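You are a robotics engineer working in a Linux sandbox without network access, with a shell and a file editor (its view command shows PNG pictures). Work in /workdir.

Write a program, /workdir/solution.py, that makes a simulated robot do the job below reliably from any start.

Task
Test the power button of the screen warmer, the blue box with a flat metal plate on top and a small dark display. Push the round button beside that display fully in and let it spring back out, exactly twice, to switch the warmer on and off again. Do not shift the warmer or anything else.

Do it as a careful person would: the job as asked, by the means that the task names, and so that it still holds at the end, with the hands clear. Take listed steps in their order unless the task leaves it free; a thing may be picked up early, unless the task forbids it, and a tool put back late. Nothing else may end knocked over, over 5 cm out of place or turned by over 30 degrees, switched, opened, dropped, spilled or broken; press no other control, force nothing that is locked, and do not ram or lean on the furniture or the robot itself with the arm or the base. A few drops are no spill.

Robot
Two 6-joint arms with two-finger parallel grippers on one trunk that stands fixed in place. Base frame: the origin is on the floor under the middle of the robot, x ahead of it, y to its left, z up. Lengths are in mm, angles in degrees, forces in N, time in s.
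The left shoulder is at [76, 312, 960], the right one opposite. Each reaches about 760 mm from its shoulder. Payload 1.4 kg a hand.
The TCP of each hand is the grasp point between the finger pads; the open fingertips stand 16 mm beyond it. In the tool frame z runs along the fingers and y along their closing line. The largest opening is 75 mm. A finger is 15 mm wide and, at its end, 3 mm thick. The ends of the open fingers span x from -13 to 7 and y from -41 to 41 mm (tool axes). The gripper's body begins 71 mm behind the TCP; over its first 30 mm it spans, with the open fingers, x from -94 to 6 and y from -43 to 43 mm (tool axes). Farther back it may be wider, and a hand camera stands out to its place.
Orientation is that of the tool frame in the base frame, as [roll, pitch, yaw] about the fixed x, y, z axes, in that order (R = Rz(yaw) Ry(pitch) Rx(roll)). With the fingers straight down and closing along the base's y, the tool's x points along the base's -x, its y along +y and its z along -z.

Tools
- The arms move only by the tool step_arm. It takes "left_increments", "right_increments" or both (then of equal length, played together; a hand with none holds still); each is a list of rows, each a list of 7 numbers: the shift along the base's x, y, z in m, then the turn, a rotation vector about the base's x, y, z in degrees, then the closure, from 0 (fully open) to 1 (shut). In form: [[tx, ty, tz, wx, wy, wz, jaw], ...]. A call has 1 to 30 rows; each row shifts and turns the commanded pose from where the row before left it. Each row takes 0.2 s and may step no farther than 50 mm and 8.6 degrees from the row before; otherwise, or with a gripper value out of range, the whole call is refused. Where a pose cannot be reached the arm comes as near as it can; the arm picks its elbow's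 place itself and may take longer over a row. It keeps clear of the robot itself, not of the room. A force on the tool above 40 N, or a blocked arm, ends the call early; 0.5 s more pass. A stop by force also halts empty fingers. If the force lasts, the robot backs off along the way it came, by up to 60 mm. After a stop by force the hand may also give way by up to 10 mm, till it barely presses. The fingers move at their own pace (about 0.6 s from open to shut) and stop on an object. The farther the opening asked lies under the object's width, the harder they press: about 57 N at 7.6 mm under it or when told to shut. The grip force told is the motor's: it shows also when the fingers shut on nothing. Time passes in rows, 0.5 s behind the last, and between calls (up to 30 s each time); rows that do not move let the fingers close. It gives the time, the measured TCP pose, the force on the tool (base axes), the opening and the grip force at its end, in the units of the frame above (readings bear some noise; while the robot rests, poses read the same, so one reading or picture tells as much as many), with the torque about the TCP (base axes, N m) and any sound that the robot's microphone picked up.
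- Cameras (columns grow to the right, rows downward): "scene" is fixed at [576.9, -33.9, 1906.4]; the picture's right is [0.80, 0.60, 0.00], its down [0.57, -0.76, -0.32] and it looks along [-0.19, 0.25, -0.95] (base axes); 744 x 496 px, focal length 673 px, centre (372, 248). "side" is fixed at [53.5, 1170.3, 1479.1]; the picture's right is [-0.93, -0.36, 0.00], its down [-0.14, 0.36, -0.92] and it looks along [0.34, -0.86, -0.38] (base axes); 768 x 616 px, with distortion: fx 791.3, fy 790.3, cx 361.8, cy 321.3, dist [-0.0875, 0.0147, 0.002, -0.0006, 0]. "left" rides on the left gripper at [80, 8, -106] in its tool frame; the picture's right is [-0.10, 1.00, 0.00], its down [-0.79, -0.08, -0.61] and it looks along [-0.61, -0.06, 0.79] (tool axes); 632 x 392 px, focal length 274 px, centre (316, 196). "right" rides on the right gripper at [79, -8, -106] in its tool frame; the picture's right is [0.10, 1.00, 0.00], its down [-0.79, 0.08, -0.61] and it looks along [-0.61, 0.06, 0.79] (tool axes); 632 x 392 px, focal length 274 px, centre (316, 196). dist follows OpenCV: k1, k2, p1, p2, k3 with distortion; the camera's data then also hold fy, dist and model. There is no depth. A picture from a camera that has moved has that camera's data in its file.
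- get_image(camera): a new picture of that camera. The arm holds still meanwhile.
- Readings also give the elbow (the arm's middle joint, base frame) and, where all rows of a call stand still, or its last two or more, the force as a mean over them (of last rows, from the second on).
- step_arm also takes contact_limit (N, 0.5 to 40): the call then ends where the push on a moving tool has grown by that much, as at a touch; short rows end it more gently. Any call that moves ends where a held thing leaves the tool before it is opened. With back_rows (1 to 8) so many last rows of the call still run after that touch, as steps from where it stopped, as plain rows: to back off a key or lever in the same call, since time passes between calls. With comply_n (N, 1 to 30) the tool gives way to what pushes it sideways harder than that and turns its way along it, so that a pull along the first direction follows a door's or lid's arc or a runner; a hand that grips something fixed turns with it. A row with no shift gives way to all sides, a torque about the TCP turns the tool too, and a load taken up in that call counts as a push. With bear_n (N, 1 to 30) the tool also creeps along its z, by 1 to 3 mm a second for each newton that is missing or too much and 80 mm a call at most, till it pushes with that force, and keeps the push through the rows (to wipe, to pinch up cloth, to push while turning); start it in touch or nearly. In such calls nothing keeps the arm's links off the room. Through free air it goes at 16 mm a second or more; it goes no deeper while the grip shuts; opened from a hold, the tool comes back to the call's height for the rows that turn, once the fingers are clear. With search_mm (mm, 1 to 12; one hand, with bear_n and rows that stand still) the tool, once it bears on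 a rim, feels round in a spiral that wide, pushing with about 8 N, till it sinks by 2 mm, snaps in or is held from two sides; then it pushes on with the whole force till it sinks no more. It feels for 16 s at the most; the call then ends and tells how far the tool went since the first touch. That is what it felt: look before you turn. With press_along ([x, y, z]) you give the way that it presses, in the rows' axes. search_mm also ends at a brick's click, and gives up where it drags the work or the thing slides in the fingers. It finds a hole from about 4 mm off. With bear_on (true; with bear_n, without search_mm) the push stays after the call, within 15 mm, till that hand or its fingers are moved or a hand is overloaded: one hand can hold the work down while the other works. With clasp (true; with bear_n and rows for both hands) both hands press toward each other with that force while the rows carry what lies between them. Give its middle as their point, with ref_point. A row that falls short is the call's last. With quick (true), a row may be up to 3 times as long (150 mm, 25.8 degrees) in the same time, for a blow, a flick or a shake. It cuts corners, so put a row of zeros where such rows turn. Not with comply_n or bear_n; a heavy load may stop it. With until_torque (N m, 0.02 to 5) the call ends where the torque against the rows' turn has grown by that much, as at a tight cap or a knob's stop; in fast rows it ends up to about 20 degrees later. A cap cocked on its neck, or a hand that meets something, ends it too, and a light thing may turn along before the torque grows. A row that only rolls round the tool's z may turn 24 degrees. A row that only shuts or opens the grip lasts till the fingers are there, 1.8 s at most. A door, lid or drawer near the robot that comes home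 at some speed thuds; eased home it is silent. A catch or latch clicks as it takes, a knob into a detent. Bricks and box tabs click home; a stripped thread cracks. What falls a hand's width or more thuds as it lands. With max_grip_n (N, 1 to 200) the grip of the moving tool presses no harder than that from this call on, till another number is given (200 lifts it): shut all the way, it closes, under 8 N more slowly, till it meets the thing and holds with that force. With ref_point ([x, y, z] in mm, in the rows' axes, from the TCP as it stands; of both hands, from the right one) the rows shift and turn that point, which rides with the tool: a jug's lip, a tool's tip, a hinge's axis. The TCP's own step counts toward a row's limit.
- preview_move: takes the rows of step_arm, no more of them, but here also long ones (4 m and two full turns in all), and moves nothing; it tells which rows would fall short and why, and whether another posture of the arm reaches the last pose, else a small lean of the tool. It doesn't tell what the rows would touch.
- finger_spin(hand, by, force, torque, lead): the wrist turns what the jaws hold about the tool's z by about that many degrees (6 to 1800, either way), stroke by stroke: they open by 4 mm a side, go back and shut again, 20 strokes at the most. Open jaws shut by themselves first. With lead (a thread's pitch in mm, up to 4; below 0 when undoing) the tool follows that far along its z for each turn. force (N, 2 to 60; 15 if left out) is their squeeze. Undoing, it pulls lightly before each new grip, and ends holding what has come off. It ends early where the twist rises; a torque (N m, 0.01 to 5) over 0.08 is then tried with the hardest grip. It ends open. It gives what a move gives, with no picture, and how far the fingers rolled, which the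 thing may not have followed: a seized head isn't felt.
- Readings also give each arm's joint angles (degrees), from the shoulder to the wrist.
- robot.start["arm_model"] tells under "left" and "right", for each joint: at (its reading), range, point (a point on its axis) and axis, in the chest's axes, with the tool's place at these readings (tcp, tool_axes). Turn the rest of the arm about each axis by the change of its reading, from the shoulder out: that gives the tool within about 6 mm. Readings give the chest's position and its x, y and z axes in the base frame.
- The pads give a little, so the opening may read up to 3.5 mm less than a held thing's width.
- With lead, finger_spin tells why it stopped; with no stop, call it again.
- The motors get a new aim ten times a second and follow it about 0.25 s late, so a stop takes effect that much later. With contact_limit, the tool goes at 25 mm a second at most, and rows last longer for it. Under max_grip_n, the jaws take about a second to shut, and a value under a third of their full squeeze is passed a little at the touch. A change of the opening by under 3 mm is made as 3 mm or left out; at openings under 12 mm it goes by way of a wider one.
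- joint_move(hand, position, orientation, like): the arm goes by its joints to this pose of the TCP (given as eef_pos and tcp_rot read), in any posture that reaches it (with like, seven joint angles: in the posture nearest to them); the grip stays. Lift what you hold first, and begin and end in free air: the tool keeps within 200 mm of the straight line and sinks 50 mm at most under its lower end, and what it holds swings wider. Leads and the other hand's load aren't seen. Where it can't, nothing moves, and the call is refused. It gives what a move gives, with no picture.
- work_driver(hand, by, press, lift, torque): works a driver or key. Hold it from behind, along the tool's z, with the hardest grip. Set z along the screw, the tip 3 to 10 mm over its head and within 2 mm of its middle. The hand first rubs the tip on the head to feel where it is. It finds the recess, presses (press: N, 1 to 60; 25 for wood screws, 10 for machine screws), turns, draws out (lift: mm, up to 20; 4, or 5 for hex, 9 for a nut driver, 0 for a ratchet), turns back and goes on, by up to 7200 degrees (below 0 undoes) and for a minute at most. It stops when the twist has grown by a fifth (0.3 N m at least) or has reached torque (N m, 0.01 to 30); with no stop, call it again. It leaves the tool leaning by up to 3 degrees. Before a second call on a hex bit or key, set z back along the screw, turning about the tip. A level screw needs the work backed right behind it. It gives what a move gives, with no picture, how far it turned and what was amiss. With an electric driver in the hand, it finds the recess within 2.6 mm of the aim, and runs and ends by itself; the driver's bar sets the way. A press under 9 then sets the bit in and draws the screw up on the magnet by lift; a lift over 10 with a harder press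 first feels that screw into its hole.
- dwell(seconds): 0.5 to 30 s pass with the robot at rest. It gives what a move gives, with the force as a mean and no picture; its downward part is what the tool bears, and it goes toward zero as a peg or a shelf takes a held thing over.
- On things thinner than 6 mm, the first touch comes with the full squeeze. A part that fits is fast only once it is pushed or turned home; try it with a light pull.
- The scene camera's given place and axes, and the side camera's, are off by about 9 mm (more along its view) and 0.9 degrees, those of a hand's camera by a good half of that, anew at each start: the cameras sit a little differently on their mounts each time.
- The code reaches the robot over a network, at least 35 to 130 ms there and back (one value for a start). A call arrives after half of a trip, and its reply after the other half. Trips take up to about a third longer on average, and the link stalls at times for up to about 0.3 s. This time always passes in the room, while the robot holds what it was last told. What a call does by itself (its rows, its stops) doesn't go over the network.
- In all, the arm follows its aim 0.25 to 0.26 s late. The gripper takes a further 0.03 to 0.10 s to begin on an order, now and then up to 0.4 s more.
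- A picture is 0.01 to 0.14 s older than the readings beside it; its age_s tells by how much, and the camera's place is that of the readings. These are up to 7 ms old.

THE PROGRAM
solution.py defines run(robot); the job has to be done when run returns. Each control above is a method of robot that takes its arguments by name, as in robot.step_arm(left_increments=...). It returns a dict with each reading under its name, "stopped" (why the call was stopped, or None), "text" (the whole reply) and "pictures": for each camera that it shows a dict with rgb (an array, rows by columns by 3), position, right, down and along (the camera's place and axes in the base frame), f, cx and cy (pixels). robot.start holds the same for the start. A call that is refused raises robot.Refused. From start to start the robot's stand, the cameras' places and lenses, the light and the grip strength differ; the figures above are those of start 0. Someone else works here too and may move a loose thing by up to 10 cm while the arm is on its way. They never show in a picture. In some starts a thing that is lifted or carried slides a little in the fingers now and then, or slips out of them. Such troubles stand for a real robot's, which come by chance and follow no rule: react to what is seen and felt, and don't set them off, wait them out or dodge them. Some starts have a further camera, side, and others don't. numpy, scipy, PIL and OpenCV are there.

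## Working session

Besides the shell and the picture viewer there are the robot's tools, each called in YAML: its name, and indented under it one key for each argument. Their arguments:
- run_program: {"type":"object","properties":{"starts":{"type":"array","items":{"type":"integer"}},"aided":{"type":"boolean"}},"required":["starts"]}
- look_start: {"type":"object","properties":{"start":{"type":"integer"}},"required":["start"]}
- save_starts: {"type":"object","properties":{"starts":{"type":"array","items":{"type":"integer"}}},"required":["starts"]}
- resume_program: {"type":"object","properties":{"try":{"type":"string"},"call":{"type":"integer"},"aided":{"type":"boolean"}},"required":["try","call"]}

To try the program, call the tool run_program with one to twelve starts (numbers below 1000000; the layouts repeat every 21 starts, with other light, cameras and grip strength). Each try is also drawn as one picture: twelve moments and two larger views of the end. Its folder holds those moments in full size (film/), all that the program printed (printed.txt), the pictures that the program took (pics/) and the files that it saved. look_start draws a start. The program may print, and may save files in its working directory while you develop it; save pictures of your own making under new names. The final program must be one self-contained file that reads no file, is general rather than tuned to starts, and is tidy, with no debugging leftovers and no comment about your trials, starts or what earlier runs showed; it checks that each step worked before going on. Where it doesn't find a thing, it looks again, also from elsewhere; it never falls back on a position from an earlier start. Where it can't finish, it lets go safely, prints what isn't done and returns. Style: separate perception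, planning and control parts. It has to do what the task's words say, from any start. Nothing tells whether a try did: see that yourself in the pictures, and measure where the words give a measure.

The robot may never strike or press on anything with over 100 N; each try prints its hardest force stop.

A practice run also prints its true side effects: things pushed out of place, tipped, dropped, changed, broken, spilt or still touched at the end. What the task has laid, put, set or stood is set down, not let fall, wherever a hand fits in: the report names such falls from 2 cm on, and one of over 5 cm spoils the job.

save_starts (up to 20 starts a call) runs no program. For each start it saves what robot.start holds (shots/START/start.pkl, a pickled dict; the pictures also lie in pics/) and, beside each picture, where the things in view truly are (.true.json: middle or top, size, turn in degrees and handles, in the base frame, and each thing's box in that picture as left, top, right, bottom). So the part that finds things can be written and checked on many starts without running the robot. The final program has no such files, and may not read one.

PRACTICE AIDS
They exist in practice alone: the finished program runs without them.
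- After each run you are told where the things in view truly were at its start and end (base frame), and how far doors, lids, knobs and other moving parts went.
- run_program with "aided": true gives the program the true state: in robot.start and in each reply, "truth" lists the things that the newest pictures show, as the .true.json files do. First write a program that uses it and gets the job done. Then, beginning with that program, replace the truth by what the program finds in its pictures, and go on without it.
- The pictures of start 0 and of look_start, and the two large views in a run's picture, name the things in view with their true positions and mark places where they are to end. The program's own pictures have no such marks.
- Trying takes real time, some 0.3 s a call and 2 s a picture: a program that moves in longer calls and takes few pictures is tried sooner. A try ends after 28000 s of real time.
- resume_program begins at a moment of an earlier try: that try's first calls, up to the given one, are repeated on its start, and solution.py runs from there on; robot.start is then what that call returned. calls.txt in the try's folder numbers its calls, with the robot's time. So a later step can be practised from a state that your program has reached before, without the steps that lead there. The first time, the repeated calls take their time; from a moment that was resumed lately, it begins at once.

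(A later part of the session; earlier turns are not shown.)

View /workdir/pics/a.png

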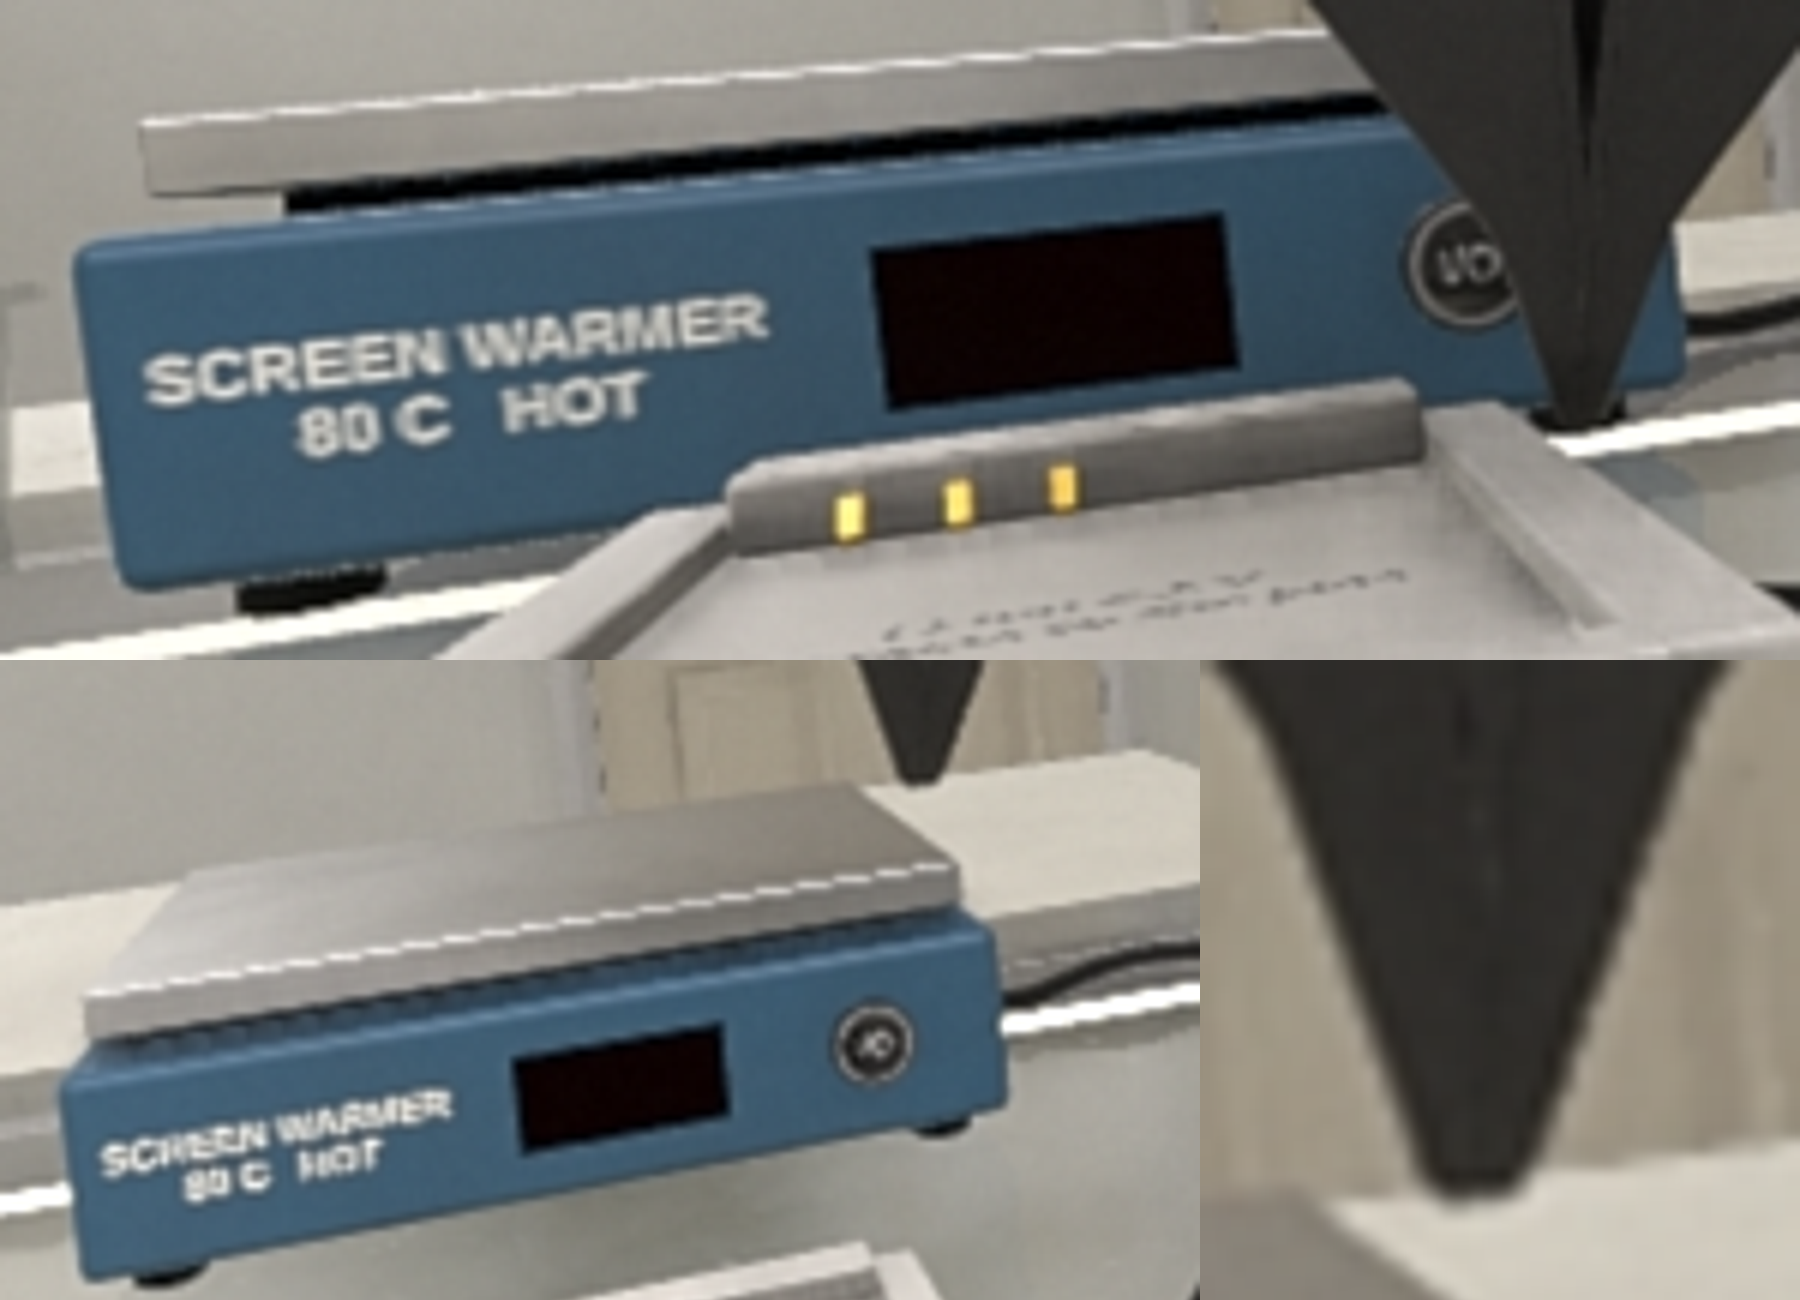

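```bash
cd /workdir; python3 -c "
import pickle, numpy as np
from scipy.spatial.transform import Rotation as Rot
for i in range(40):
    s=pickle.load(open(f'shots/{i}/start.pkl','rb'))
    o=[]
    for h in ['left','right']:
        p=s['pictures'][h]; R=Rot.from_euler('xyz',s[h+'_tcp_rot'],degrees=True)
        o+= [p['rgb'].shape[:2], p['f'], p['cx'],p['cy'], 'dist' in p, R.inv().apply(p['position']-np.array(s[h+'_eef_pos'])).round(1), R.inv().apply(p['along']).round(2)]
    p=s['pictures']['scene']
    print(i,*o, p['rgb'].shape[:2], p['f'], 'dist' in p)
"
```

```text
0 (392, 632) 273.9 316.0 196.0 False [  79.3    8.3 -106.1] [-0.61 -0.06  0.79] (392, 632) 273.9 316.0 196.0 False [  79.8   -7.5 -106.1] [-0.61  0.06  0.79] (496, 744) 673.4 False
1 (392, 632) 273.9 316.0 196.0 False [  79.     7.7 -106.4] [-0.61 -0.06  0.79] (392, 632) 273.9 316.0 196.0 False [  79.4   -7.7 -106.1] [-0.61  0.06  0.79] (496, 744) 677.0 False
2 (392, 632) 273.9 316.0 196.0 False [  79.2    8.2 -106.5] [-0.61 -0.06  0.79] (392, 632) 273.9 316.0 196.0 False [  79.7   -7.7 -106.1] [-0.61  0.06  0.79] (496, 744) 484.1 False
3 (392, 632) 273.9 316.0 196.0 False [  79.3    8.1 -106.4] [-0.61 -0.06  0.79] (392, 632) 273.9 316.0 196.0 False [  79.9   -7.5 -105.9] [-0.61  0.06  0.79] (496, 744) 681.4 False
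4 (392, 632) 273.9 316.0 196.0 False [  80.3    7.9 -106.3] [-0.61 -0.06  0.79] (392, 632) 273.9 316.0 196.0 False [  79.5   -8.2 -106.3] [-0.61  0.06  0.79] (496, 744) 583.1 False
5 (392, 632) 273.9 316.0 196.0 False [  80.1    7.4 -106.4] [-0.61 -0.06  0.79] (392, 632) 273.9 316.0 196.0 False [  79.4   -8.4 -106.1] [-0.61  0.06  0.79] (496, 744) 681.4 False
6 (392, 632) 273.9 316.0 196.0 False [  79.2    8.5 -106.7] [-0.61 -0.06  0.79] (392, 632) 273.9 316.0 196.0 False [  79.9   -7.5 -105.7] [-0.61  0.06  0.79] (496, 744) 669.3 False
7 (392, 632) 273.9 316.0 196.0 False [  78.9    7.6 -106.7] [-0.61 -0.06  0.79] (392, 632) 273.9 316.0 196.0 False [  79.1   -7.3 -106.2] [-0.61  0.06  0.79] (496, 744) 681.4 False
8 (392, 632) 273.9 316.0 196.0 False [  79.8    7.9 -106.3] [-0.61 -0.06  0.79] (392, 632) 273.9 316.0 196.0 False [  79.5   -8.1 -106.3] [-0.61  0.06  0.79] (496, 744) 615.0 False
9 (392, 632) 273.9 316.0 196.0 False [  79.6    8.2 -106.3] [-0.61 -0.06  0.79] (392, 632) 273.9 316.0 196.0 False [  79.9   -7.9 -106.2] [-0.61  0.06  0.79] (496, 744) 681.4 False
10 (392, 632) 273.9 316.0 196.0 False [  79.9    7.3 -106.7] [-0.61 -0.06  0.79] (392, 632) 273.9 316.0 196.0 False [  79.    -8.2 -106. ] [-0.61  0.06  0.79] (496, 744) 681.4 False
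11 (392, 632) 273.9 316.0 196.0 False [  79.     8.3 -106.6] [-0.61 -0.06  0.79] (392, 632) 273.9 316.0 196.0 False [  79.8   -7.2 -106.2] [-0.61  0.06  0.79] (496, 744) 681.4 False
12 (392, 632) 273.9 316.0 196.0 False [  79.     8.4 -106.4] [-0.61 -0.06  0.79] (392, 632) 273.9 316.0 196.0 False [  79.5   -7.5 -106. ] [-0.61  0.06  0.79] (496, 744) 616.2 False
13 (392, 632) 273.9 316.0 196.0 False [  80.1    7.4 -106.4] [-0.61 -0.06  0.79] (392, 632) 273.9 316.0 196.0 False [  79.2   -8.  -106. ] [-0.61  0.06  0.79] (496, 744) 681.4 False
14 (392, 632) 273.9 316.0 196.0 False [  79.8    7.9 -106.5] [-0.61 -0.06  0.79] (392, 632) 273.9 316.0 196.0 False [  79.8   -8.1 -106. ] [-0.61  0.06  0.79] (496, 744) 681.4 False
15 (392, 632) 273.9 316.0 196.0 False [  80.     8.5 -106.4] [-0.61 -0.06  0.79] (392, 632) 273.9 316.0 196.0 False [  79.8   -8.1 -106. ] [-0.61  0.06  0.79] (496, 744) 681.4 False
16 (392, 632) 273.9 316.0 196.0 False [  79.7    7.4 -106.6] [-0.61 -0.06  0.79] (392, 632) 273.9 316.0 196.0 False [  79.3   -7.9 -106.3] [-0.61  0.06  0.79] (496, 744) 681.4 False
17 (392, 632) 273.9 316.0 196.0 False [  79.2    8.5 -106.4] [-0.61 -0.06  0.79] (392, 632) 273.9 316.0 196.0 False [  79.8   -7.8 -106.1] [-0.61  0.06  0.79] (496, 744) 465.6 False
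18 (392, 632) 273.9 316.0 196.0 False [  78.7    8.4 -106.5] [-0.61 -0.06  0.79] (392, 632) 273.9 316.0 196.0 False [  80.    -7.3 -105.9] [-0.61  0.06  0.79] (496, 744) 454.5 False
19 (392, 632) 273.9 316.0 196.0 False [  80.2    8.1 -106. ] [-0.61 -0.06  0.79] (392, 632) 273.9 316.0 196.0 False [  79.8   -8.5 -106.1] [-0.61  0.06  0.79] (496, 744) 681.4 False
20 (392, 632) 273.9 316.0 196.0 False [  79.5    7.1 -106.3] [-0.61 -0.06  0.79] (392, 632) 273.9 316.0 196.0 False [  79.3   -8.  -106.2] [-0.61  0.06  0.79] (496, 744) 681.4 False
21 (392, 632) 273.9 316.0 196.0 False [  79.4    7.2 -106.6] [-0.61 -0.06  0.79] (392, 632) 273.9 316.0 196.0 False [  79.1   -7.8 -106.2] [-0.61  0.06  0.79] (496, 744) 681.4 False
22 (392, 632) 273.9 316.0 196.0 False [  79.     8.2 -106.3] [-0.61 -0.06  0.79] (392, 632) 273.9 316.0 196.0 False [  79.9   -7.5 -106.1] [-0.61  0.06  0.79] (496, 744) 646.2 False
23 (392, 632) 273.9 316.0 196.0 False [  80.3    8.  -106.4] [-0.61 -0.06  0.79] (392, 632) 273.9 316.0 196.0 False [  80.    -8.3 -106. ] [-0.61  0.06  0.79] (496, 744) 539.8 False
24 (392, 632) 273.9 316.0 196.0 False [  79.1    7.2 -106.1] [-0.61 -0.06  0.79] (392, 632) 273.9 316.0 196.0 False [  79.2   -7.5 -105.8] [-0.61  0.06  0.79] (496, 744) 681.4 False
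25 (392, 632) 273.9 316.0 196.0 False [  80.2    7.5 -106.5] [-0.61 -0.06  0.79] (392, 632) 273.9 316.0 196.0 False [  79.5   -8.2 -105.8] [-0.61  0.06  0.79] (496, 744) 667.5 False
26 (392, 632) 273.9 316.0 196.0 False [  79.6    8.1 -106.6] [-0.61 -0.06  0.79] (392, 632) 273.9 316.0 196.0 False [  79.8   -7.9 -106.2] [-0.61  0.06  0.79] (496, 744) 681.4 False
27 (392, 632) 273.9 316.0 196.0 False [  79.4    8.3 -106.2] [-0.61 -0.06  0.79] (392, 632) 273.9 316.0 196.0 False [  79.9   -7.8 -106.1] [-0.61  0.06  0.79] (496, 744) 681.4 False
28 (392, 632) 273.9 316.0 196.0 False [  80.     8.3 -106.3] [-0.61 -0.06  0.79] (392, 632) 273.9 316.0 196.0 False [  79.7   -7.9 -106.2] [-0.61  0.06  0.79] (496, 744) 681.4 False
29 (392, 632) 273.9 316.0 196.0 False [  79.8    6.9 -106.3] [-0.61 -0.06  0.79] (392, 632) 273.9 316.0 196.0 False [  78.7   -8.1 -106.1] [-0.61  0.06  0.79] (496, 744) 603.8 False
30 (392, 632) 273.9 316.0 196.0 False [  79.1    7.9 -106.4] [-0.61 -0.06  0.79] (392, 632) 273.9 316.0 196.0 False [  80.4   -7.6 -105.6] [-0.61  0.06  0.79] (496, 744) 681.4 False
31 (392, 632) 273.9 316.0 196.0 False [  80.2    7.3 -106.7] [-0.61 -0.06  0.79] (392, 632) 273.9 316.0 196.0 False [  79.3   -8.1 -106.3] [-0.61  0.06  0.79] (496, 744) 681.4 False
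32 (392, 632) 273.9 316.0 196.0 False [  79.1    7.1 -106.5] [-0.61 -0.06  0.79] (392, 632) 273.9 316.0 196.0 False [  79.2   -7.3 -106.1] [-0.61  0.06  0.79] (496, 744) 681.4 False
33 (392, 632) 273.9 316.0 196.0 False [  79.8    8.3 -106.2] [-0.61 -0.06  0.79] (392, 632) 273.9 316.0 196.0 False [  79.7   -7.7 -106.4] [-0.61  0.06  0.79] (496, 744) 681.4 False
34 (392, 632) 273.9 316.0 196.0 False [  79.     7.4 -106.4] [-0.61 -0.06  0.79] (392, 632) 273.9 316.0 196.0 False [  79.1   -7.2 -106.1] [-0.61  0.06  0.79] (496, 744) 681.4 False
35 (392, 632) 273.9 316.0 196.0 False [  79.9    7.6 -106.6] [-0.61 -0.06  0.79] (392, 632) 273.9 316.0 196.0 False [  79.4   -8.  -106.3] [-0.61  0.06  0.79] (496, 744) 681.4 False
36 (392, 632) 273.9 316.0 196.0 False [  79.     8.1 -106.6] [-0.61 -0.06  0.79] (392, 632) 273.9 316.0 196.0 False [  79.8   -7.5 -106.2] [-0.61  0.06  0.79] (496, 744) 681.4 False
37 (392, 632) 273.9 316.0 196.0 False [  79.2    7.6 -106.6] [-0.61 -0.06  0.79] (392, 632) 273.9 316.0 196.0 False [  79.1   -7.5 -106.1] [-0.61  0.06  0.79] (496, 744) 681.4 False
38 (392, 632) 273.9 316.0 196.0 False [  79.     7.7 -106.4] [-0.61 -0.06  0.79] (392, 632) 273.9 316.0 196.0 False [  79.2   -7.5 -106.3] [-0.61  0.06  0.79] (496, 744) 681.4 False
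39 (392, 632) 273.9 316.0 196.0 False [  79.3    8.3 -106.3] [-0.61 -0.06  0.79] (392, 632) 273.9 316.0 196.0 False [  79.7   -7.7 -106.6] [-0.61  0.06  0.79] (496, 744) 681.4 False
```

```bash
cd /workdir; mkdir -p dev; cat > dev/kin.py <<'E'
import numpy as np, pickle
from scipy.spatial.transform import Rotation as Rot
from scipy.optimize import least_squares
def toolrot(pitch, yaw, roll=0):
    return Rot.from_euler('z', yaw, degrees=True)*Rot.from_euler('y', -pitch, degrees=True)*Rot.from_euler('xyz',[180,0,180],degrees=True)*Rot.from_euler('z', roll, degrees=True)
class Kin:
    def __init__(s, start, h):
        m=start['arm_model'][h]; s.m=m; s.c=np.array(start['chest position'])
        s.idx=[i for i in range(7) if np.linalg.norm(m['axis'][i])>0.5]
        s.q0=np.array(m['at'])[s.idx]; s.rng=np.array(m['range'])[s.idx]
    def fk(s,q,pts=False):
        m=s.m; R=Rot.identity(); t=np.zeros(3); P=[];A=[]
        for k,i in enumerate(s.idx):
            a=np.array(m['axis'][i]); a/=np.linalg.norm(a); p=np.array(m['point'][i])
            P.append(R.apply(p)+t+s.c); A.append(R.apply(a))
            Ri=Rot.from_rotvec(a*np.radians(q[k]-s.q0[k]))
            t=R.apply(p-Ri.apply(p))+t; R=R*Ri
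        T=R.apply(m['tcp'])+t+s.c; Q=R*Rot.from_matrix(np.array(m['tool_axes']).T)
        return (T,Q,np.array(P),np.array(A)) if pts else (T,Q)
    def ik(s,p,R,q=None):
        q=s.q0 if q is None else q
        def f(q):
            T,Q=s.fk(q); return np.r_[T-p,(Q*R.inv()).as_rotvec(degrees=True)*3]
        r=least_squares(f,np.clip(q,s.rng[:,0]+.01,s.rng[:,1]-.01),bounds=s.rng.T)
        return r.x, np.linalg.norm(r.fun)
if __name__=='__main__':
    np.set_printoptions(suppress=True,precision=2)
    st=pickle.load(open('shots/0/start.pkl','rb'))
    for h in ['left','right']:
        K=Kin(st,h)
        for y in [182,82,-18,-118]:
            for pitch,yaw in [(45,-20),(45,0),(45,20)]:
                R=toolrot(pitch,yaw); p=np.array([670,y,928])-R.apply([0,0,16])
                q,e=K.ik(p,R); T,Q,P,A=K.fk(q,True)
                arm=[np.cross(A[i],np.array([670,y,928])-P[i])[0] for i in range(6)]
                print(h,y,pitch,yaw,q,round(e,1),'arms x',np.round(arm))
E
python3 dev/kin.py
```

```text
left 182 45 -20 [ 9.26 49.59 52.03 33.89 82.43 -7.64] 0.0 arms x [-118.  -32. -201. -210.   42.  -15.]
left 182 45 0 [12.96 49.89 51.44 34.42 99.13  9.25] 0.0 arms x [-118.  -31. -197. -208.   26.    0.]
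left 182 45 20 [ 16.28  58.77  33.9   48.46 114.74  27.43] 0.0 arms x [-118.  -31. -162. -209.   14.   15.]
left 82 45 -20 [19.6  60.97 30.9  43.14 89.72 -0.28] 0.0 arms x [-218.  -30. -151. -200.   62.  -15.]
left 82 45 0 [ 23.04  69.51  13.77  53.56 106.03  16.63] 1.9 arms x [-218.  -30. -115. -196.   46.    0.]
left 82 45 20 [ 25.81  70.18  13.77  55.73 119.98  33.89] 17.4 arms x [-218.  -29. -110. -187.   35.   16.]
left -18 45 -20 [28.75 71.57 13.77 44.7  96.01  5.8 ] 19.8 arms x [-318.  -28. -101. -171.   81.  -11.]
left -18 45 0 [ 31.72  71.96  13.77  45.64 111.07  21.34] 28.9 arms x [-318.  -27.  -97. -163.   65.    3.]
left -18 45 20 [ 33.96  72.55  13.78  47.96 123.45  37.4 ] 47.1 arms x [-318.  -27.  -92. -155.   54.   18.]
left -118 45 -20 [ 36.45  74.78  13.77  34.01 100.66   9.89] 52.2 arms x [-418.  -26.  -82. -135.  103.   -5.]
left -118 45 0 [ 38.93  75.14  13.77  35.06 114.25  23.89] 64.0 arms x [-418.  -25.  -78. -128.   87.    8.]
left -118 45 20 [ 40.74  75.55  13.77  37.38 125.31  38.61] 83.8 arms x [-418.  -24.  -74. -122.   78.   21.]
right 182 45 -20 [ 44.39  77.67  13.75  29.82 125.55  38.64] 111.0 arms x [-482.  -23.  -63. -102.   98.   23.]
right 182 45 0 [ 42.81  77.41  13.76  27.48 115.25  24.69] 90.7 arms x [-482.  -24.  -66. -106.  107.   11.]
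right 182 45 20 [ 40.63  77.14  13.75  26.37 102.67  11.62] 77.8 arms x [-482.  -24.  -69. -112.  121.   -1.]
right 82 45 -20 [ 38.46  74.41  13.75  41.46 124.83  38.39] 69.8 arms x [-382.  -25.  -81. -134.   68.   20.]
right 82 45 0 [ 36.51  73.93  13.75  39.13 113.33  23.19] 50.4 arms x [-382.  -26.  -85. -141.   78.    6.]
right 82 45 20 [33.85 73.54 13.75 38.12 99.2   8.64] 39.5 arms x [-382.  -27.  -89. -148.   94.   -8.]
right -18 45 -20 [ 31.2   71.62  13.75  51.15 122.39  36.43] 35.6 arms x [-282.  -28.  -99. -167.   47.   17.]
right -18 45 0 [ 28.78  70.99  13.75  48.85 109.47  19.91] 18.2 arms x [-282.  -28. -104. -176.   58.    2.]
right -18 45 20 [25.62 70.62 13.75 47.99 93.92  3.84] 10.3 arms x [-282.  -29. -108. -183.   74.  -13.]
right -118 45 -20 [ 22.55  69.51  13.75  57.74 118.33  32.01] 8.5 arms x [-182.  -30. -115. -197.   28.   15.]
right -118 45 0 [ 19.56  58.07  36.09  42.55 103.7   14.11] 0.0 arms x [-182.  -30. -162. -202.   39.    0.]
right -118 45 20 [16.   54.91 42.37 37.8  87.17 -2.83] 0.0 arms x [-182.  -31. -177. -204.   55.  -15.]
```

```bash
cd /workdir; python3 -c "
from PIL import Image
W=Image.new('RGB',(300*6,150*6))
for j in range(36):
    W.paste(Image.open(f'shots/{j}/pics/000_left.png').crop((166,120,466,270)),(300*(j%6),150*(j//6)))
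W.save('pics/a.png')
"
```

```text
(no output)
```

View /workdir/pics/a.png

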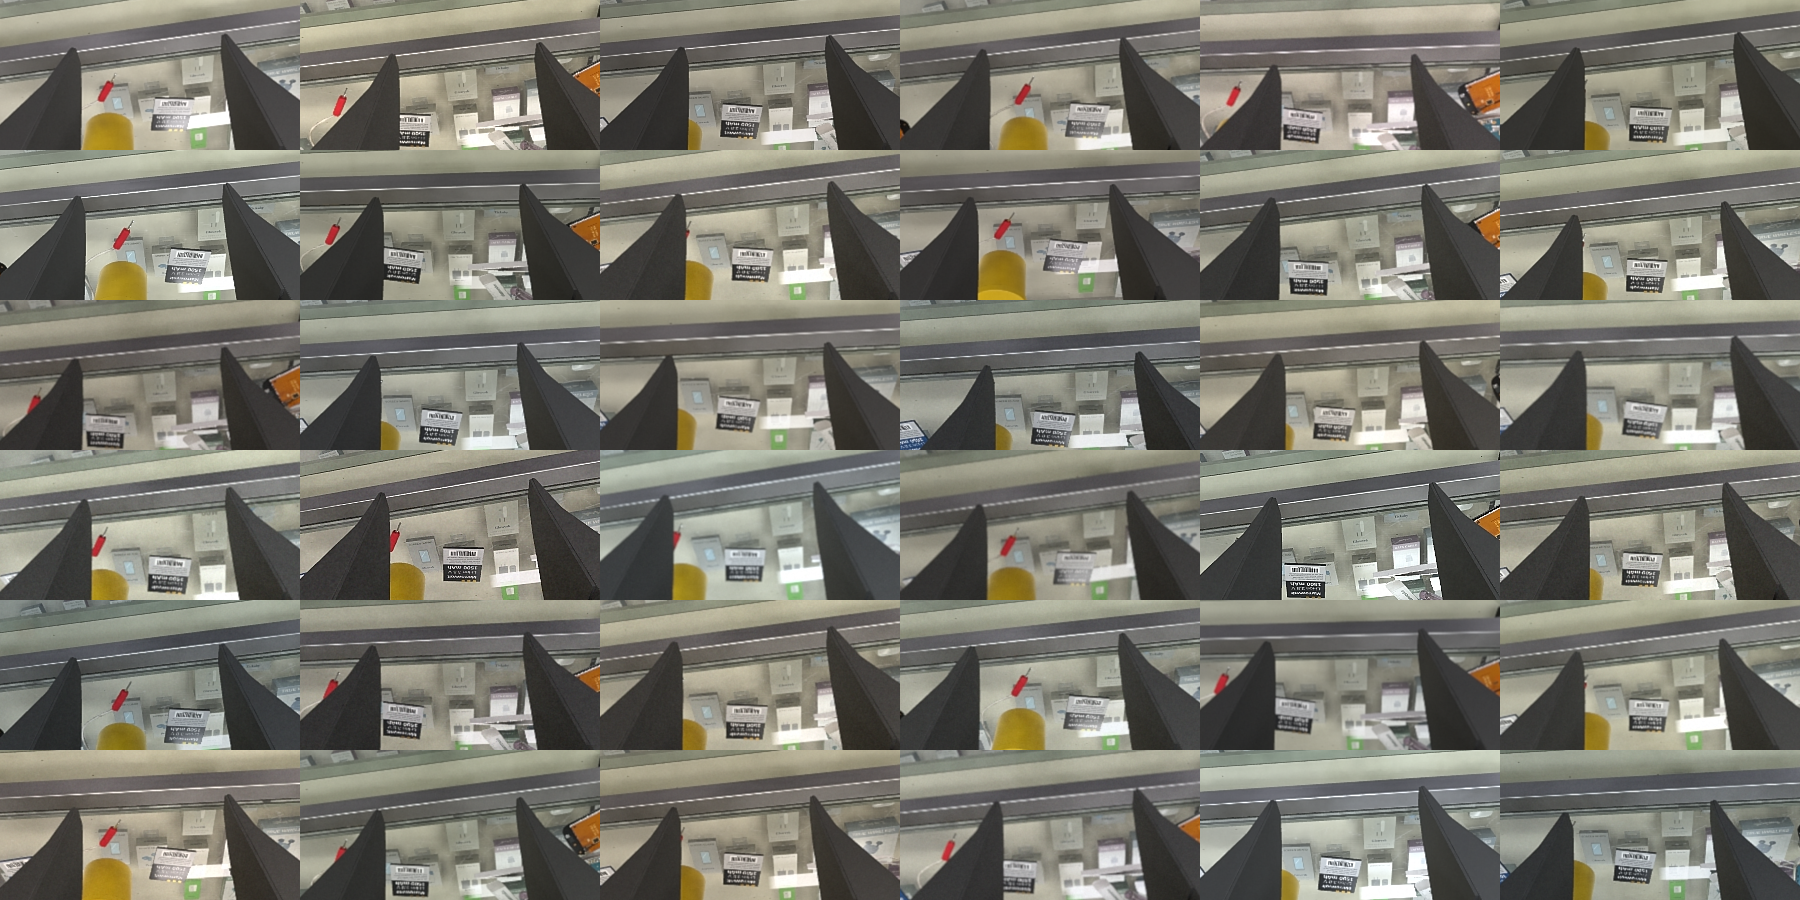

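```bash
cd /workdir; python3 -c "
from PIL import Image, ImageOps
import numpy as np
def g(im): return Image.fromarray((255*(np.asarray(im)/255.)**0.6).astype('uint8'))
W=Image.new('RGB',(1800,1400))
W.paste(g(Image.open('shots/3/pics/000_side.png').crop((290,330,590,580)).resize((900,750),Image.BICUBIC)),(0,0))
W.paste(g(Image.open('shots/2/pics/000_side.png').crop((40,290,340,540)).resize((900,750),Image.BICUBIC)),(900,0))
W.paste(g(Image.open('shots/1/pics/000_side.png').crop((490,330,768,540)).resize((834,630),Image.BICUBIC)),(0,760))
W.paste(g(Image.open('runs/003_start0/pics/018_right.png').rotate(180).crop((0,0,300,210)).resize((900,630),Image.BICUBIC)),(900,760))
W.save('pics/a.png')
"
cat > dev/reach.py <<'E'
import sys; sys.path.insert(0,'dev')
from kin import *
np.set_printoptions(suppress=True,precision=1,linewidth=200)
st=pickle.load(open('shots/0/start.pkl','rb'))
for h,ys in [('left',[82,32,-18,-68]),('right',[82,-18,-118])]:
    K=Kin(st,h)
    for y in ys:
        nat=np.degrees(np.arctan2(y-(300 if h=='left' else -300),610))
        for pitch,dy,roll in [(55,0,60),(55,0,-60),(55,0,90),(55,0,-90),(60,10,60),(60,10,-60)]:
            R=toolrot(pitch,nat+dy*(1 if h=='left' else -1),roll); B=np.array([670,y,928]); p=B-R.apply([3,0,16])
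            q,e=K.ik(p,R); T,Q,P,A=K.fk(q,True)
            arm=[np.cross(A[i],B-P[i])[0] for i in range(6)]
            print(h,y,pitch,round(nat),dy,roll,q,round(e,1),'arms x',np.round(arm),'cam',p+R.apply([80,8,-106])-B)
E
python3 dev/reach.py
```

```text
left 82 55 -20 0 60 [ 24.2  44.9  71.    9.2  93.7 -57.4] 0.0 arms x [-218.  -29. -200. -152.   35.  -30.] cam [-87.4 106.3  44.1]
left 82 55 -20 0 -60 [15.1 44.9 71.   9.2 86.3 57.4] 0.0 arms x [-218.  -31. -212. -161.   87.   14.] cam [-139.7  -16.6   32.8]
left 82 55 -20 0 90 [ 25.1  43.   78.7   3.3  94.4 -86.9] 0.0 arms x [-218.  -29. -204. -133.   30.  -25.] cam [-63.9 104.6  76.5]
left 82 55 -20 0 -90 [14.3 43.  78.8  3.3 85.6 86.9] 0.0 arms x [-218.  -31. -218. -143.   92.   25.] cam [-124.3  -37.3   63.4]
left 82 60 -20 10 60 [ 27.   45.6  73.6   2.  104.9 -51.1] 0.0 arms x [-218.  -29. -193. -134.   13.  -24.] cam [-107.8   90.1   33.7]
left 82 60 -20 10 -60 [18.  41.3 81.3 -2.4 97.2 64.2] 0.0 arms x [-218.  -31. -219. -142.   73.   16.] cam [-137.1  -40.2   21.7]
left 32 55 -24 0 60 [ 28.1  49.8  62.2  13.1  93.6 -57.5] 0.0 arms x [-268.  -28. -179. -147.   48.  -31.] cam [-79.6 112.2  44.1]
left 32 55 -24 0 -60 [19.3 49.8 62.2 13.1 86.4 57.5] 0.0 arms x [-268.  -30. -191. -157.   99.   12.] cam [-140.6   -6.7   32.8]
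left 32 55 -24 0 90 [ 28.9  47.4  71.    6.7  94.3 -87. ] 0.0 arms x [-268.  -28. -184. -129.   43.  -25.] cam [-56.3 108.8  76.5]
left 32 55 -24 0 -90 [18.5 47.4 71.   6.7 85.7 87. ] 0.0 arms x [-268.  -31. -200. -139.  103.   25.] cam [-126.7  -28.5   63.4]
left 32 60 -24 10 60 [ 30.8  50.3  65.2   5.7 104.7 -51.3] 0.0 arms x [-268.  -28. -173. -129.   25.  -25.] cam [-101.2   97.5   33.7]
left 32 60 -24 10 -60 [22.1 45.6 73.8  0.8 97.2 64.2] 0.0 arms x [-268.  -30. -201. -138.   85.   14.] cam [-139.6  -30.5   21.7]
left -18 55 -28 0 60 [ 31.8  56.8  49.3  19.   93.5 -57.6] 0.0 arms x [-318.  -27. -150. -141.   59.  -32.] cam [-72.  117.2  44.1]
left -18 55 -28 0 -60 [23.3 56.8 49.4 18.9 86.5 57.6] 0.0 arms x [-318.  -30. -162. -153.  109.   10.] cam [-140.7    2.7   32.8]
left -18 55 -28 0 90 [ 32.5  53.2  60.4  11.5  94.1 -87.1] 0.0 arms x [-318.  -27. -160. -124.   55.  -24.] cam [-49.  112.4  76.5]
left -18 55 -28 0 -90 [22.5 53.2 60.4 11.5 85.9 87.1] 0.0 arms x [-318.  -30. -176. -136.  114.   24.] cam [-128.3  -20.    63.4]
left -18 60 -28 10 60 [ 34.3  56.8  53.2  11.1 104.5 -51.4] 0.0 arms x [-318.  -27. -146. -124.   37.  -27.] cam [-94.5 104.   33.7]
left -18 60 -28 10 -60 [26.  51.2 63.8  5.3 97.3 64.2] 0.0 arms x [-318.  -29. -178. -134.   96.   12.] cam [-141.3  -21.1   21.7]
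left -68 55 -31 0 60 [ 35.1  71.3  21.1  32.7  93.3 -57.7] 0.0 arms x [-368.  -26.  -95. -136.   70.  -32.] cam [-64.6 121.5  44.1]
left -68 55 -31 0 -60 [27.1 71.2 21.4 32.5 86.7 57.7] 0.0 arms x [-368.  -29. -104. -148.  118.    8.] cam [-140.3   11.4   32.8]
left -68 55 -31 0 90 [ 35.9  61.7  44.4  19.   93.9 -87.3] 0.0 arms x [-368.  -26. -128. -119.   65.  -23.] cam [-41.9 115.2  76.5]
left -68 55 -31 0 -90 [26.3 61.7 44.5 18.9 86.1 87.3] 0.0 arms x [-368.  -29. -141. -132.  123.   23.] cam [-129.3  -11.9   63.4]
left -68 60 -31 10 60 [ 37.6  67.7  32.2  21.2 104.2 -51.6] 0.0 arms x [-368.  -26. -105. -119.   48.  -27.] cam [-87.8 109.7  33.7]
left -68 60 -31 10 -60 [29.6 58.9 49.3 12.  97.4 64.3] 0.0 arms x [-368.  -28. -146. -129.  106.   11.] cam [-142.3  -12.3   21.7]
right 82 55 32 0 60 [28.1 75.4 13.8 35.  86.9 57.9] 3.8 arms x [-382.  -28.  -87. -143.  122.    8.] cam [-137.6   -2.7   44.1]
right 82 55 32 0 -60 [ 36.   75.4  13.8  35.   93.1 -57.9] 3.9 arms x [-382.  -26.  -80. -132.   73.  -31.] cam [ -73.5 -120.    32.8]
right 82 55 32 0 90 [27.3 65.1 37.8 22.2 86.2 87.3] 0.0 arms x [-382.  -29. -127. -131.  125.   23.] cam [-121.7   14.7   76.5]
right 82 55 32 0 -90 [ 36.8  65.1  37.7  22.2  93.9 -87.3] 0.0 arms x [-382.  -26. -115. -118.   68.  -23.] cam [ -47.7 -120.7   63.4]
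right 82 60 32 10 60 [30.6 61.9 43.6 14.8 97.4 64.3] 0.0 arms x [-382.  -28. -135. -128.  109.   10.] cam [-139.1   19.9   33.7]
right 82 60 32 10 -60 [ 38.5  76.9  13.8  30.4 104.1 -51.6] 0.3 arms x [-382.  -25.  -72. -117.   51.  -28.] cam [ -95.4 -106.3   21.7]
right -18 55 25 0 60 [20.5 51.5 59.1 14.5 86.5 57.5] 0.0 arms x [-282.  -30. -184. -156.  102.   11.] cam [-136.8   14.6   44.1]
right -18 55 25 0 -60 [ 29.2  51.5  59.1  14.5  93.6 -57.5] 0.0 arms x [-282.  -28. -172. -145.   51.  -31.] cam [ -88.1 -109.8   32.8]
right -18 55 25 0 90 [19.7 48.9 68.3  7.9 85.8 87. ] 0.0 arms x [-282.  -30. -194. -139.  106.   24.] cam [-118.9   29.9   76.5]
right -18 55 25 0 -90 [ 30.   48.9  68.3   7.9  94.2 -87. ] 0.0 arms x [-282.  -28. -178. -127.   46.  -24.] cam [ -62.6 -113.8   63.4]
right -18 60 25 10 60 [23.2 47.  71.3  2.  97.3 64.2] 0.0 arms x [-282.  -30. -195. -137.   88.   14.] cam [-135.5   37.3   33.7]
right -18 60 25 10 -60 [ 31.8  51.9  62.3   7.  104.7 -51.3] 0.0 arms x [-282.  -27. -166. -127.   29.  -26.] cam [-108.1  -93.4   21.7]
right -118 55 17 0 60 [12.  42.1 75.7  7.2 86.2 57.3] 0.0 arms x [-182.  -31. -223. -163.   78.   16.] cam [-133.3   34.    44.1]
right -118 55 17 0 -60 [ 21.3  42.1  75.7   7.2  93.8 -57.3] 0.0 arms x [-182.  -30. -212. -155.   26.  -29.] cam [-102.8  -96.1   32.8]
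right -118 55 17 0 90 [11.1 40.5 83.1  1.5 85.5 86.8] 0.0 arms x [-182.  -32. -228. -144.   83.   26.] cam [-113.4   46.5   76.5]
right -118 55 17 0 -90 [ 22.1  40.6  83.    1.5  94.5 -86.8] 0.0 arms x [-182.  -30. -216. -136.   21.  -26.] cam [ -78.1 -103.7   63.4]
right -118 60 17 10 60 [14.9 38.9 85.5 -4.1 97.2 64.2] 0.0 arms x [-182.  -31. -230. -144.   64.   18.] cam [-128.8   56.2   33.7]
right -118 60 17 10 -60 [ 24.1  43.   78.2   0.  105.1 -51.1] 0.0 arms x [-182.  -29. -206. -137.    3.  -23.] cam [-120.3  -77.1   21.7]
```

View /workdir/pics/a.png

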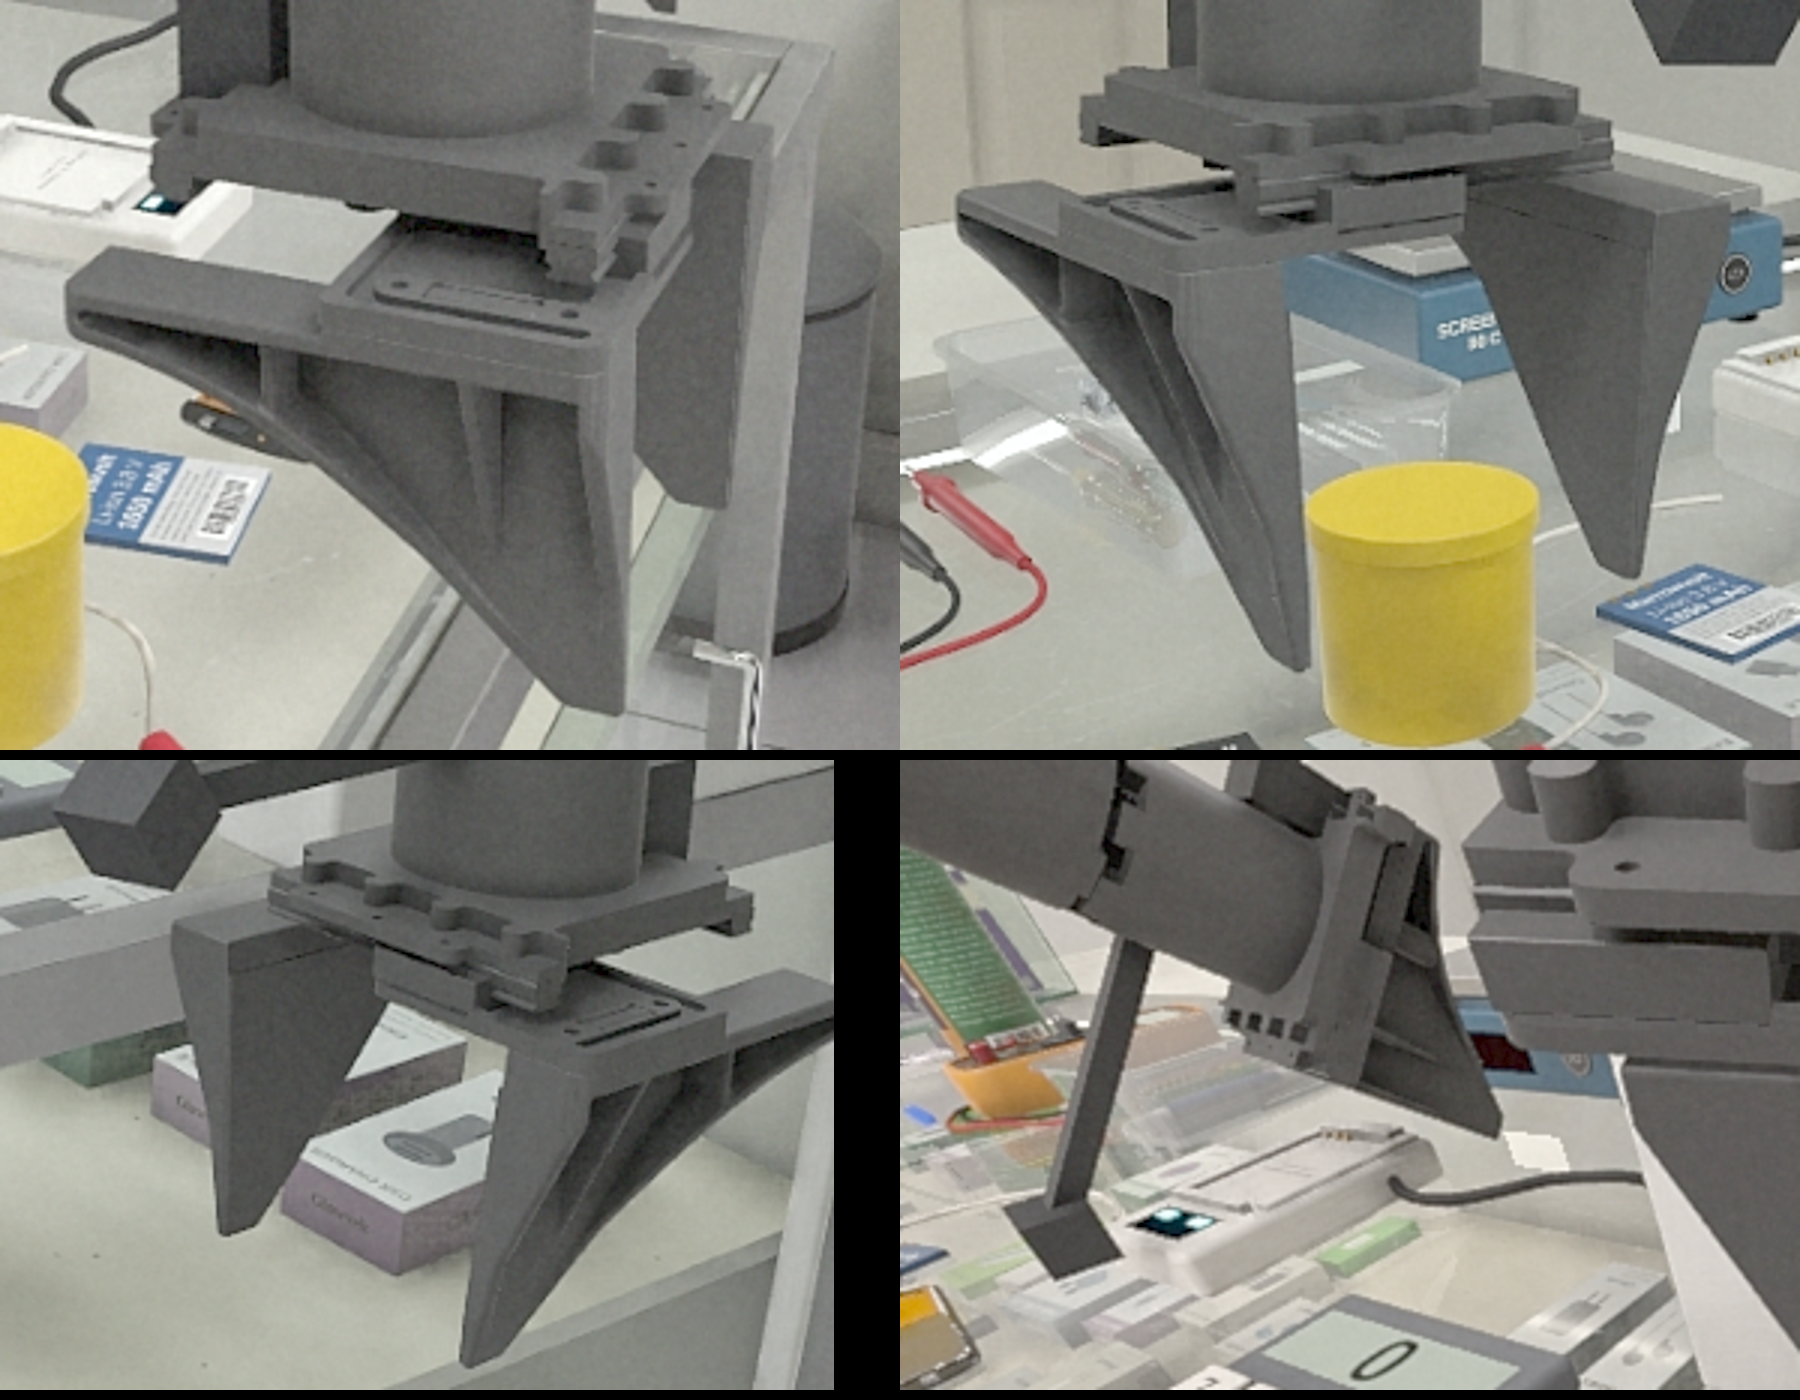

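```bash
cd /workdir; cat > dev/base.py <<'E'
import numpy as np, pickle
from scipy.spatial.transform import Rotation as Rot

def pose(r, h):
    return np.array(r[h+'_eef_pos'], float), Rot.from_euler('xyz', r[h+'_tcp_rot'], degrees=True)

def toolrot(pitch, yaw, roll=0):
    return Rot.from_euler('z', yaw, degrees=True)*Rot.from_euler('y', -pitch, degrees=True)*Rot.from_euler('xyz',[180,0,180],degrees=True)*Rot.from_euler('z', roll, degrees=True)

class Arm:
    def __init__(s, robot, h):
        s.robot, s.h = robot, h
        s.p, s.R = pose(robot.start, h); s.r = robot.start; s.log=[]; s.first=True
    def go(s, p, R=None, jaw=1, step=25, hold=2, quiet=False, preview=True, **kw):
        R = s.R if R is None else R
        d = np.array(p, float)-s.p; w = (R*s.R.inv()).as_rotvec(degrees=True)
        n = int(max(1, np.ceil(np.linalg.norm(d)/step), np.ceil(np.linalg.norm(w)/5)))
        rows = [[*(d/n/1000), *(w/n), jaw]]*n + [[0,0,0,0,0,0,jaw]]*hold
        if preview:
            pv = s.robot.preview_move(**{s.h+'_increments': rows[:30]})
            if s.first: print('PREVIEW', {k:v for k,v in pv.items() if k!='pictures' and k!='truth'}); s.first=False
            if 'short' in pv['text']: print('PREVIEW', pv['text'])
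        for i in range(0, len(rows), 30):
            s.r = s.robot.step_arm(**{s.h+'_increments': rows[i:i+30]}, **kw)
        s.p, s.R = np.array(p, float), R
        q, Q = pose(s.r, s.h)
        if not quiet: print(s.h, 'cmd', s.p.round(1), 'err', (q-s.p).round(1), (Q*s.R.inv()).as_rotvec(degrees=True).round(1), 'F', s.r[s.h+'_force'], s.r['stopped'], s.r[s.h+'_joint angles'])
        if 'out of reach' in s.r['text']: raise RuntimeError(s.r['text'])
        return s.r
    def shot(s, c=None, tag=''):
        r = s.robot.get_image(camera=c or s.h)
        s.log.append(dict(tag=tag, cam=c or s.h, pic=r['pictures'][c or s.h], truth=r.get('truth'), reading={k:v for k,v in s.r.items() if k not in('pictures','truth')}, cmd=(s.p.copy(), s.R.as_matrix())))
        return r['pictures'][c or s.h]
E
cat dev/base.py > solution.py; cat >> solution.py <<'E'

def run(robot):
    B = np.array([t for t in robot.start['truth'] if t['name']=='button'][0]['centre'], float)
    L = Arm(robot,'left')
    nat = np.degrees(np.arctan2(B[1]-300, 610))
    try:
        L.go([400,300,1090], toolrot(45,-15,0), jaw=0, step=35); L.shot(tag='survey open')
        L.go([470,220,1090], toolrot(45,-15,0), jaw=0, step=35); L.shot(tag='survey open')
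        L.go(L.p, jaw=1, hold=4); L.shot(tag='survey shut')
        L.go(B+[-130,40,110], toolrot(55,nat,30)); L.shot()
        for pitch,yaw,roll in [(55,nat+10,45),(55,nat+10,60),(55,nat,90)]:
            R = toolrot(pitch,yaw,roll)
            for off in ([-90,25,60],[-60,10,40],[-35,0,25]):
                L.go(B+off-R.apply([3,0,16]), R); L.shot(tag=f'{pitch} {yaw} {roll}')
            L.shot('side') if 'side' in robot.start['pictures'] else None
            L.go(B+[-90,25,60]-R.apply([3,0,16]), R)
        L.go(B+[-130,40,110], toolrot(55,nat,0))
        R = toolrot(60,nat,0)
        for off in ([-60,0,90],[-20,0,85],[15,0,85]):
            L.go(B+off-R.apply([3,0,16]), R); L.shot(tag='over')
        L.go(B+[-130,40,110])
    finally:
        pickle.dump(L.log, open('log.pkl','wb'))
E
```

```text
(no output)
```

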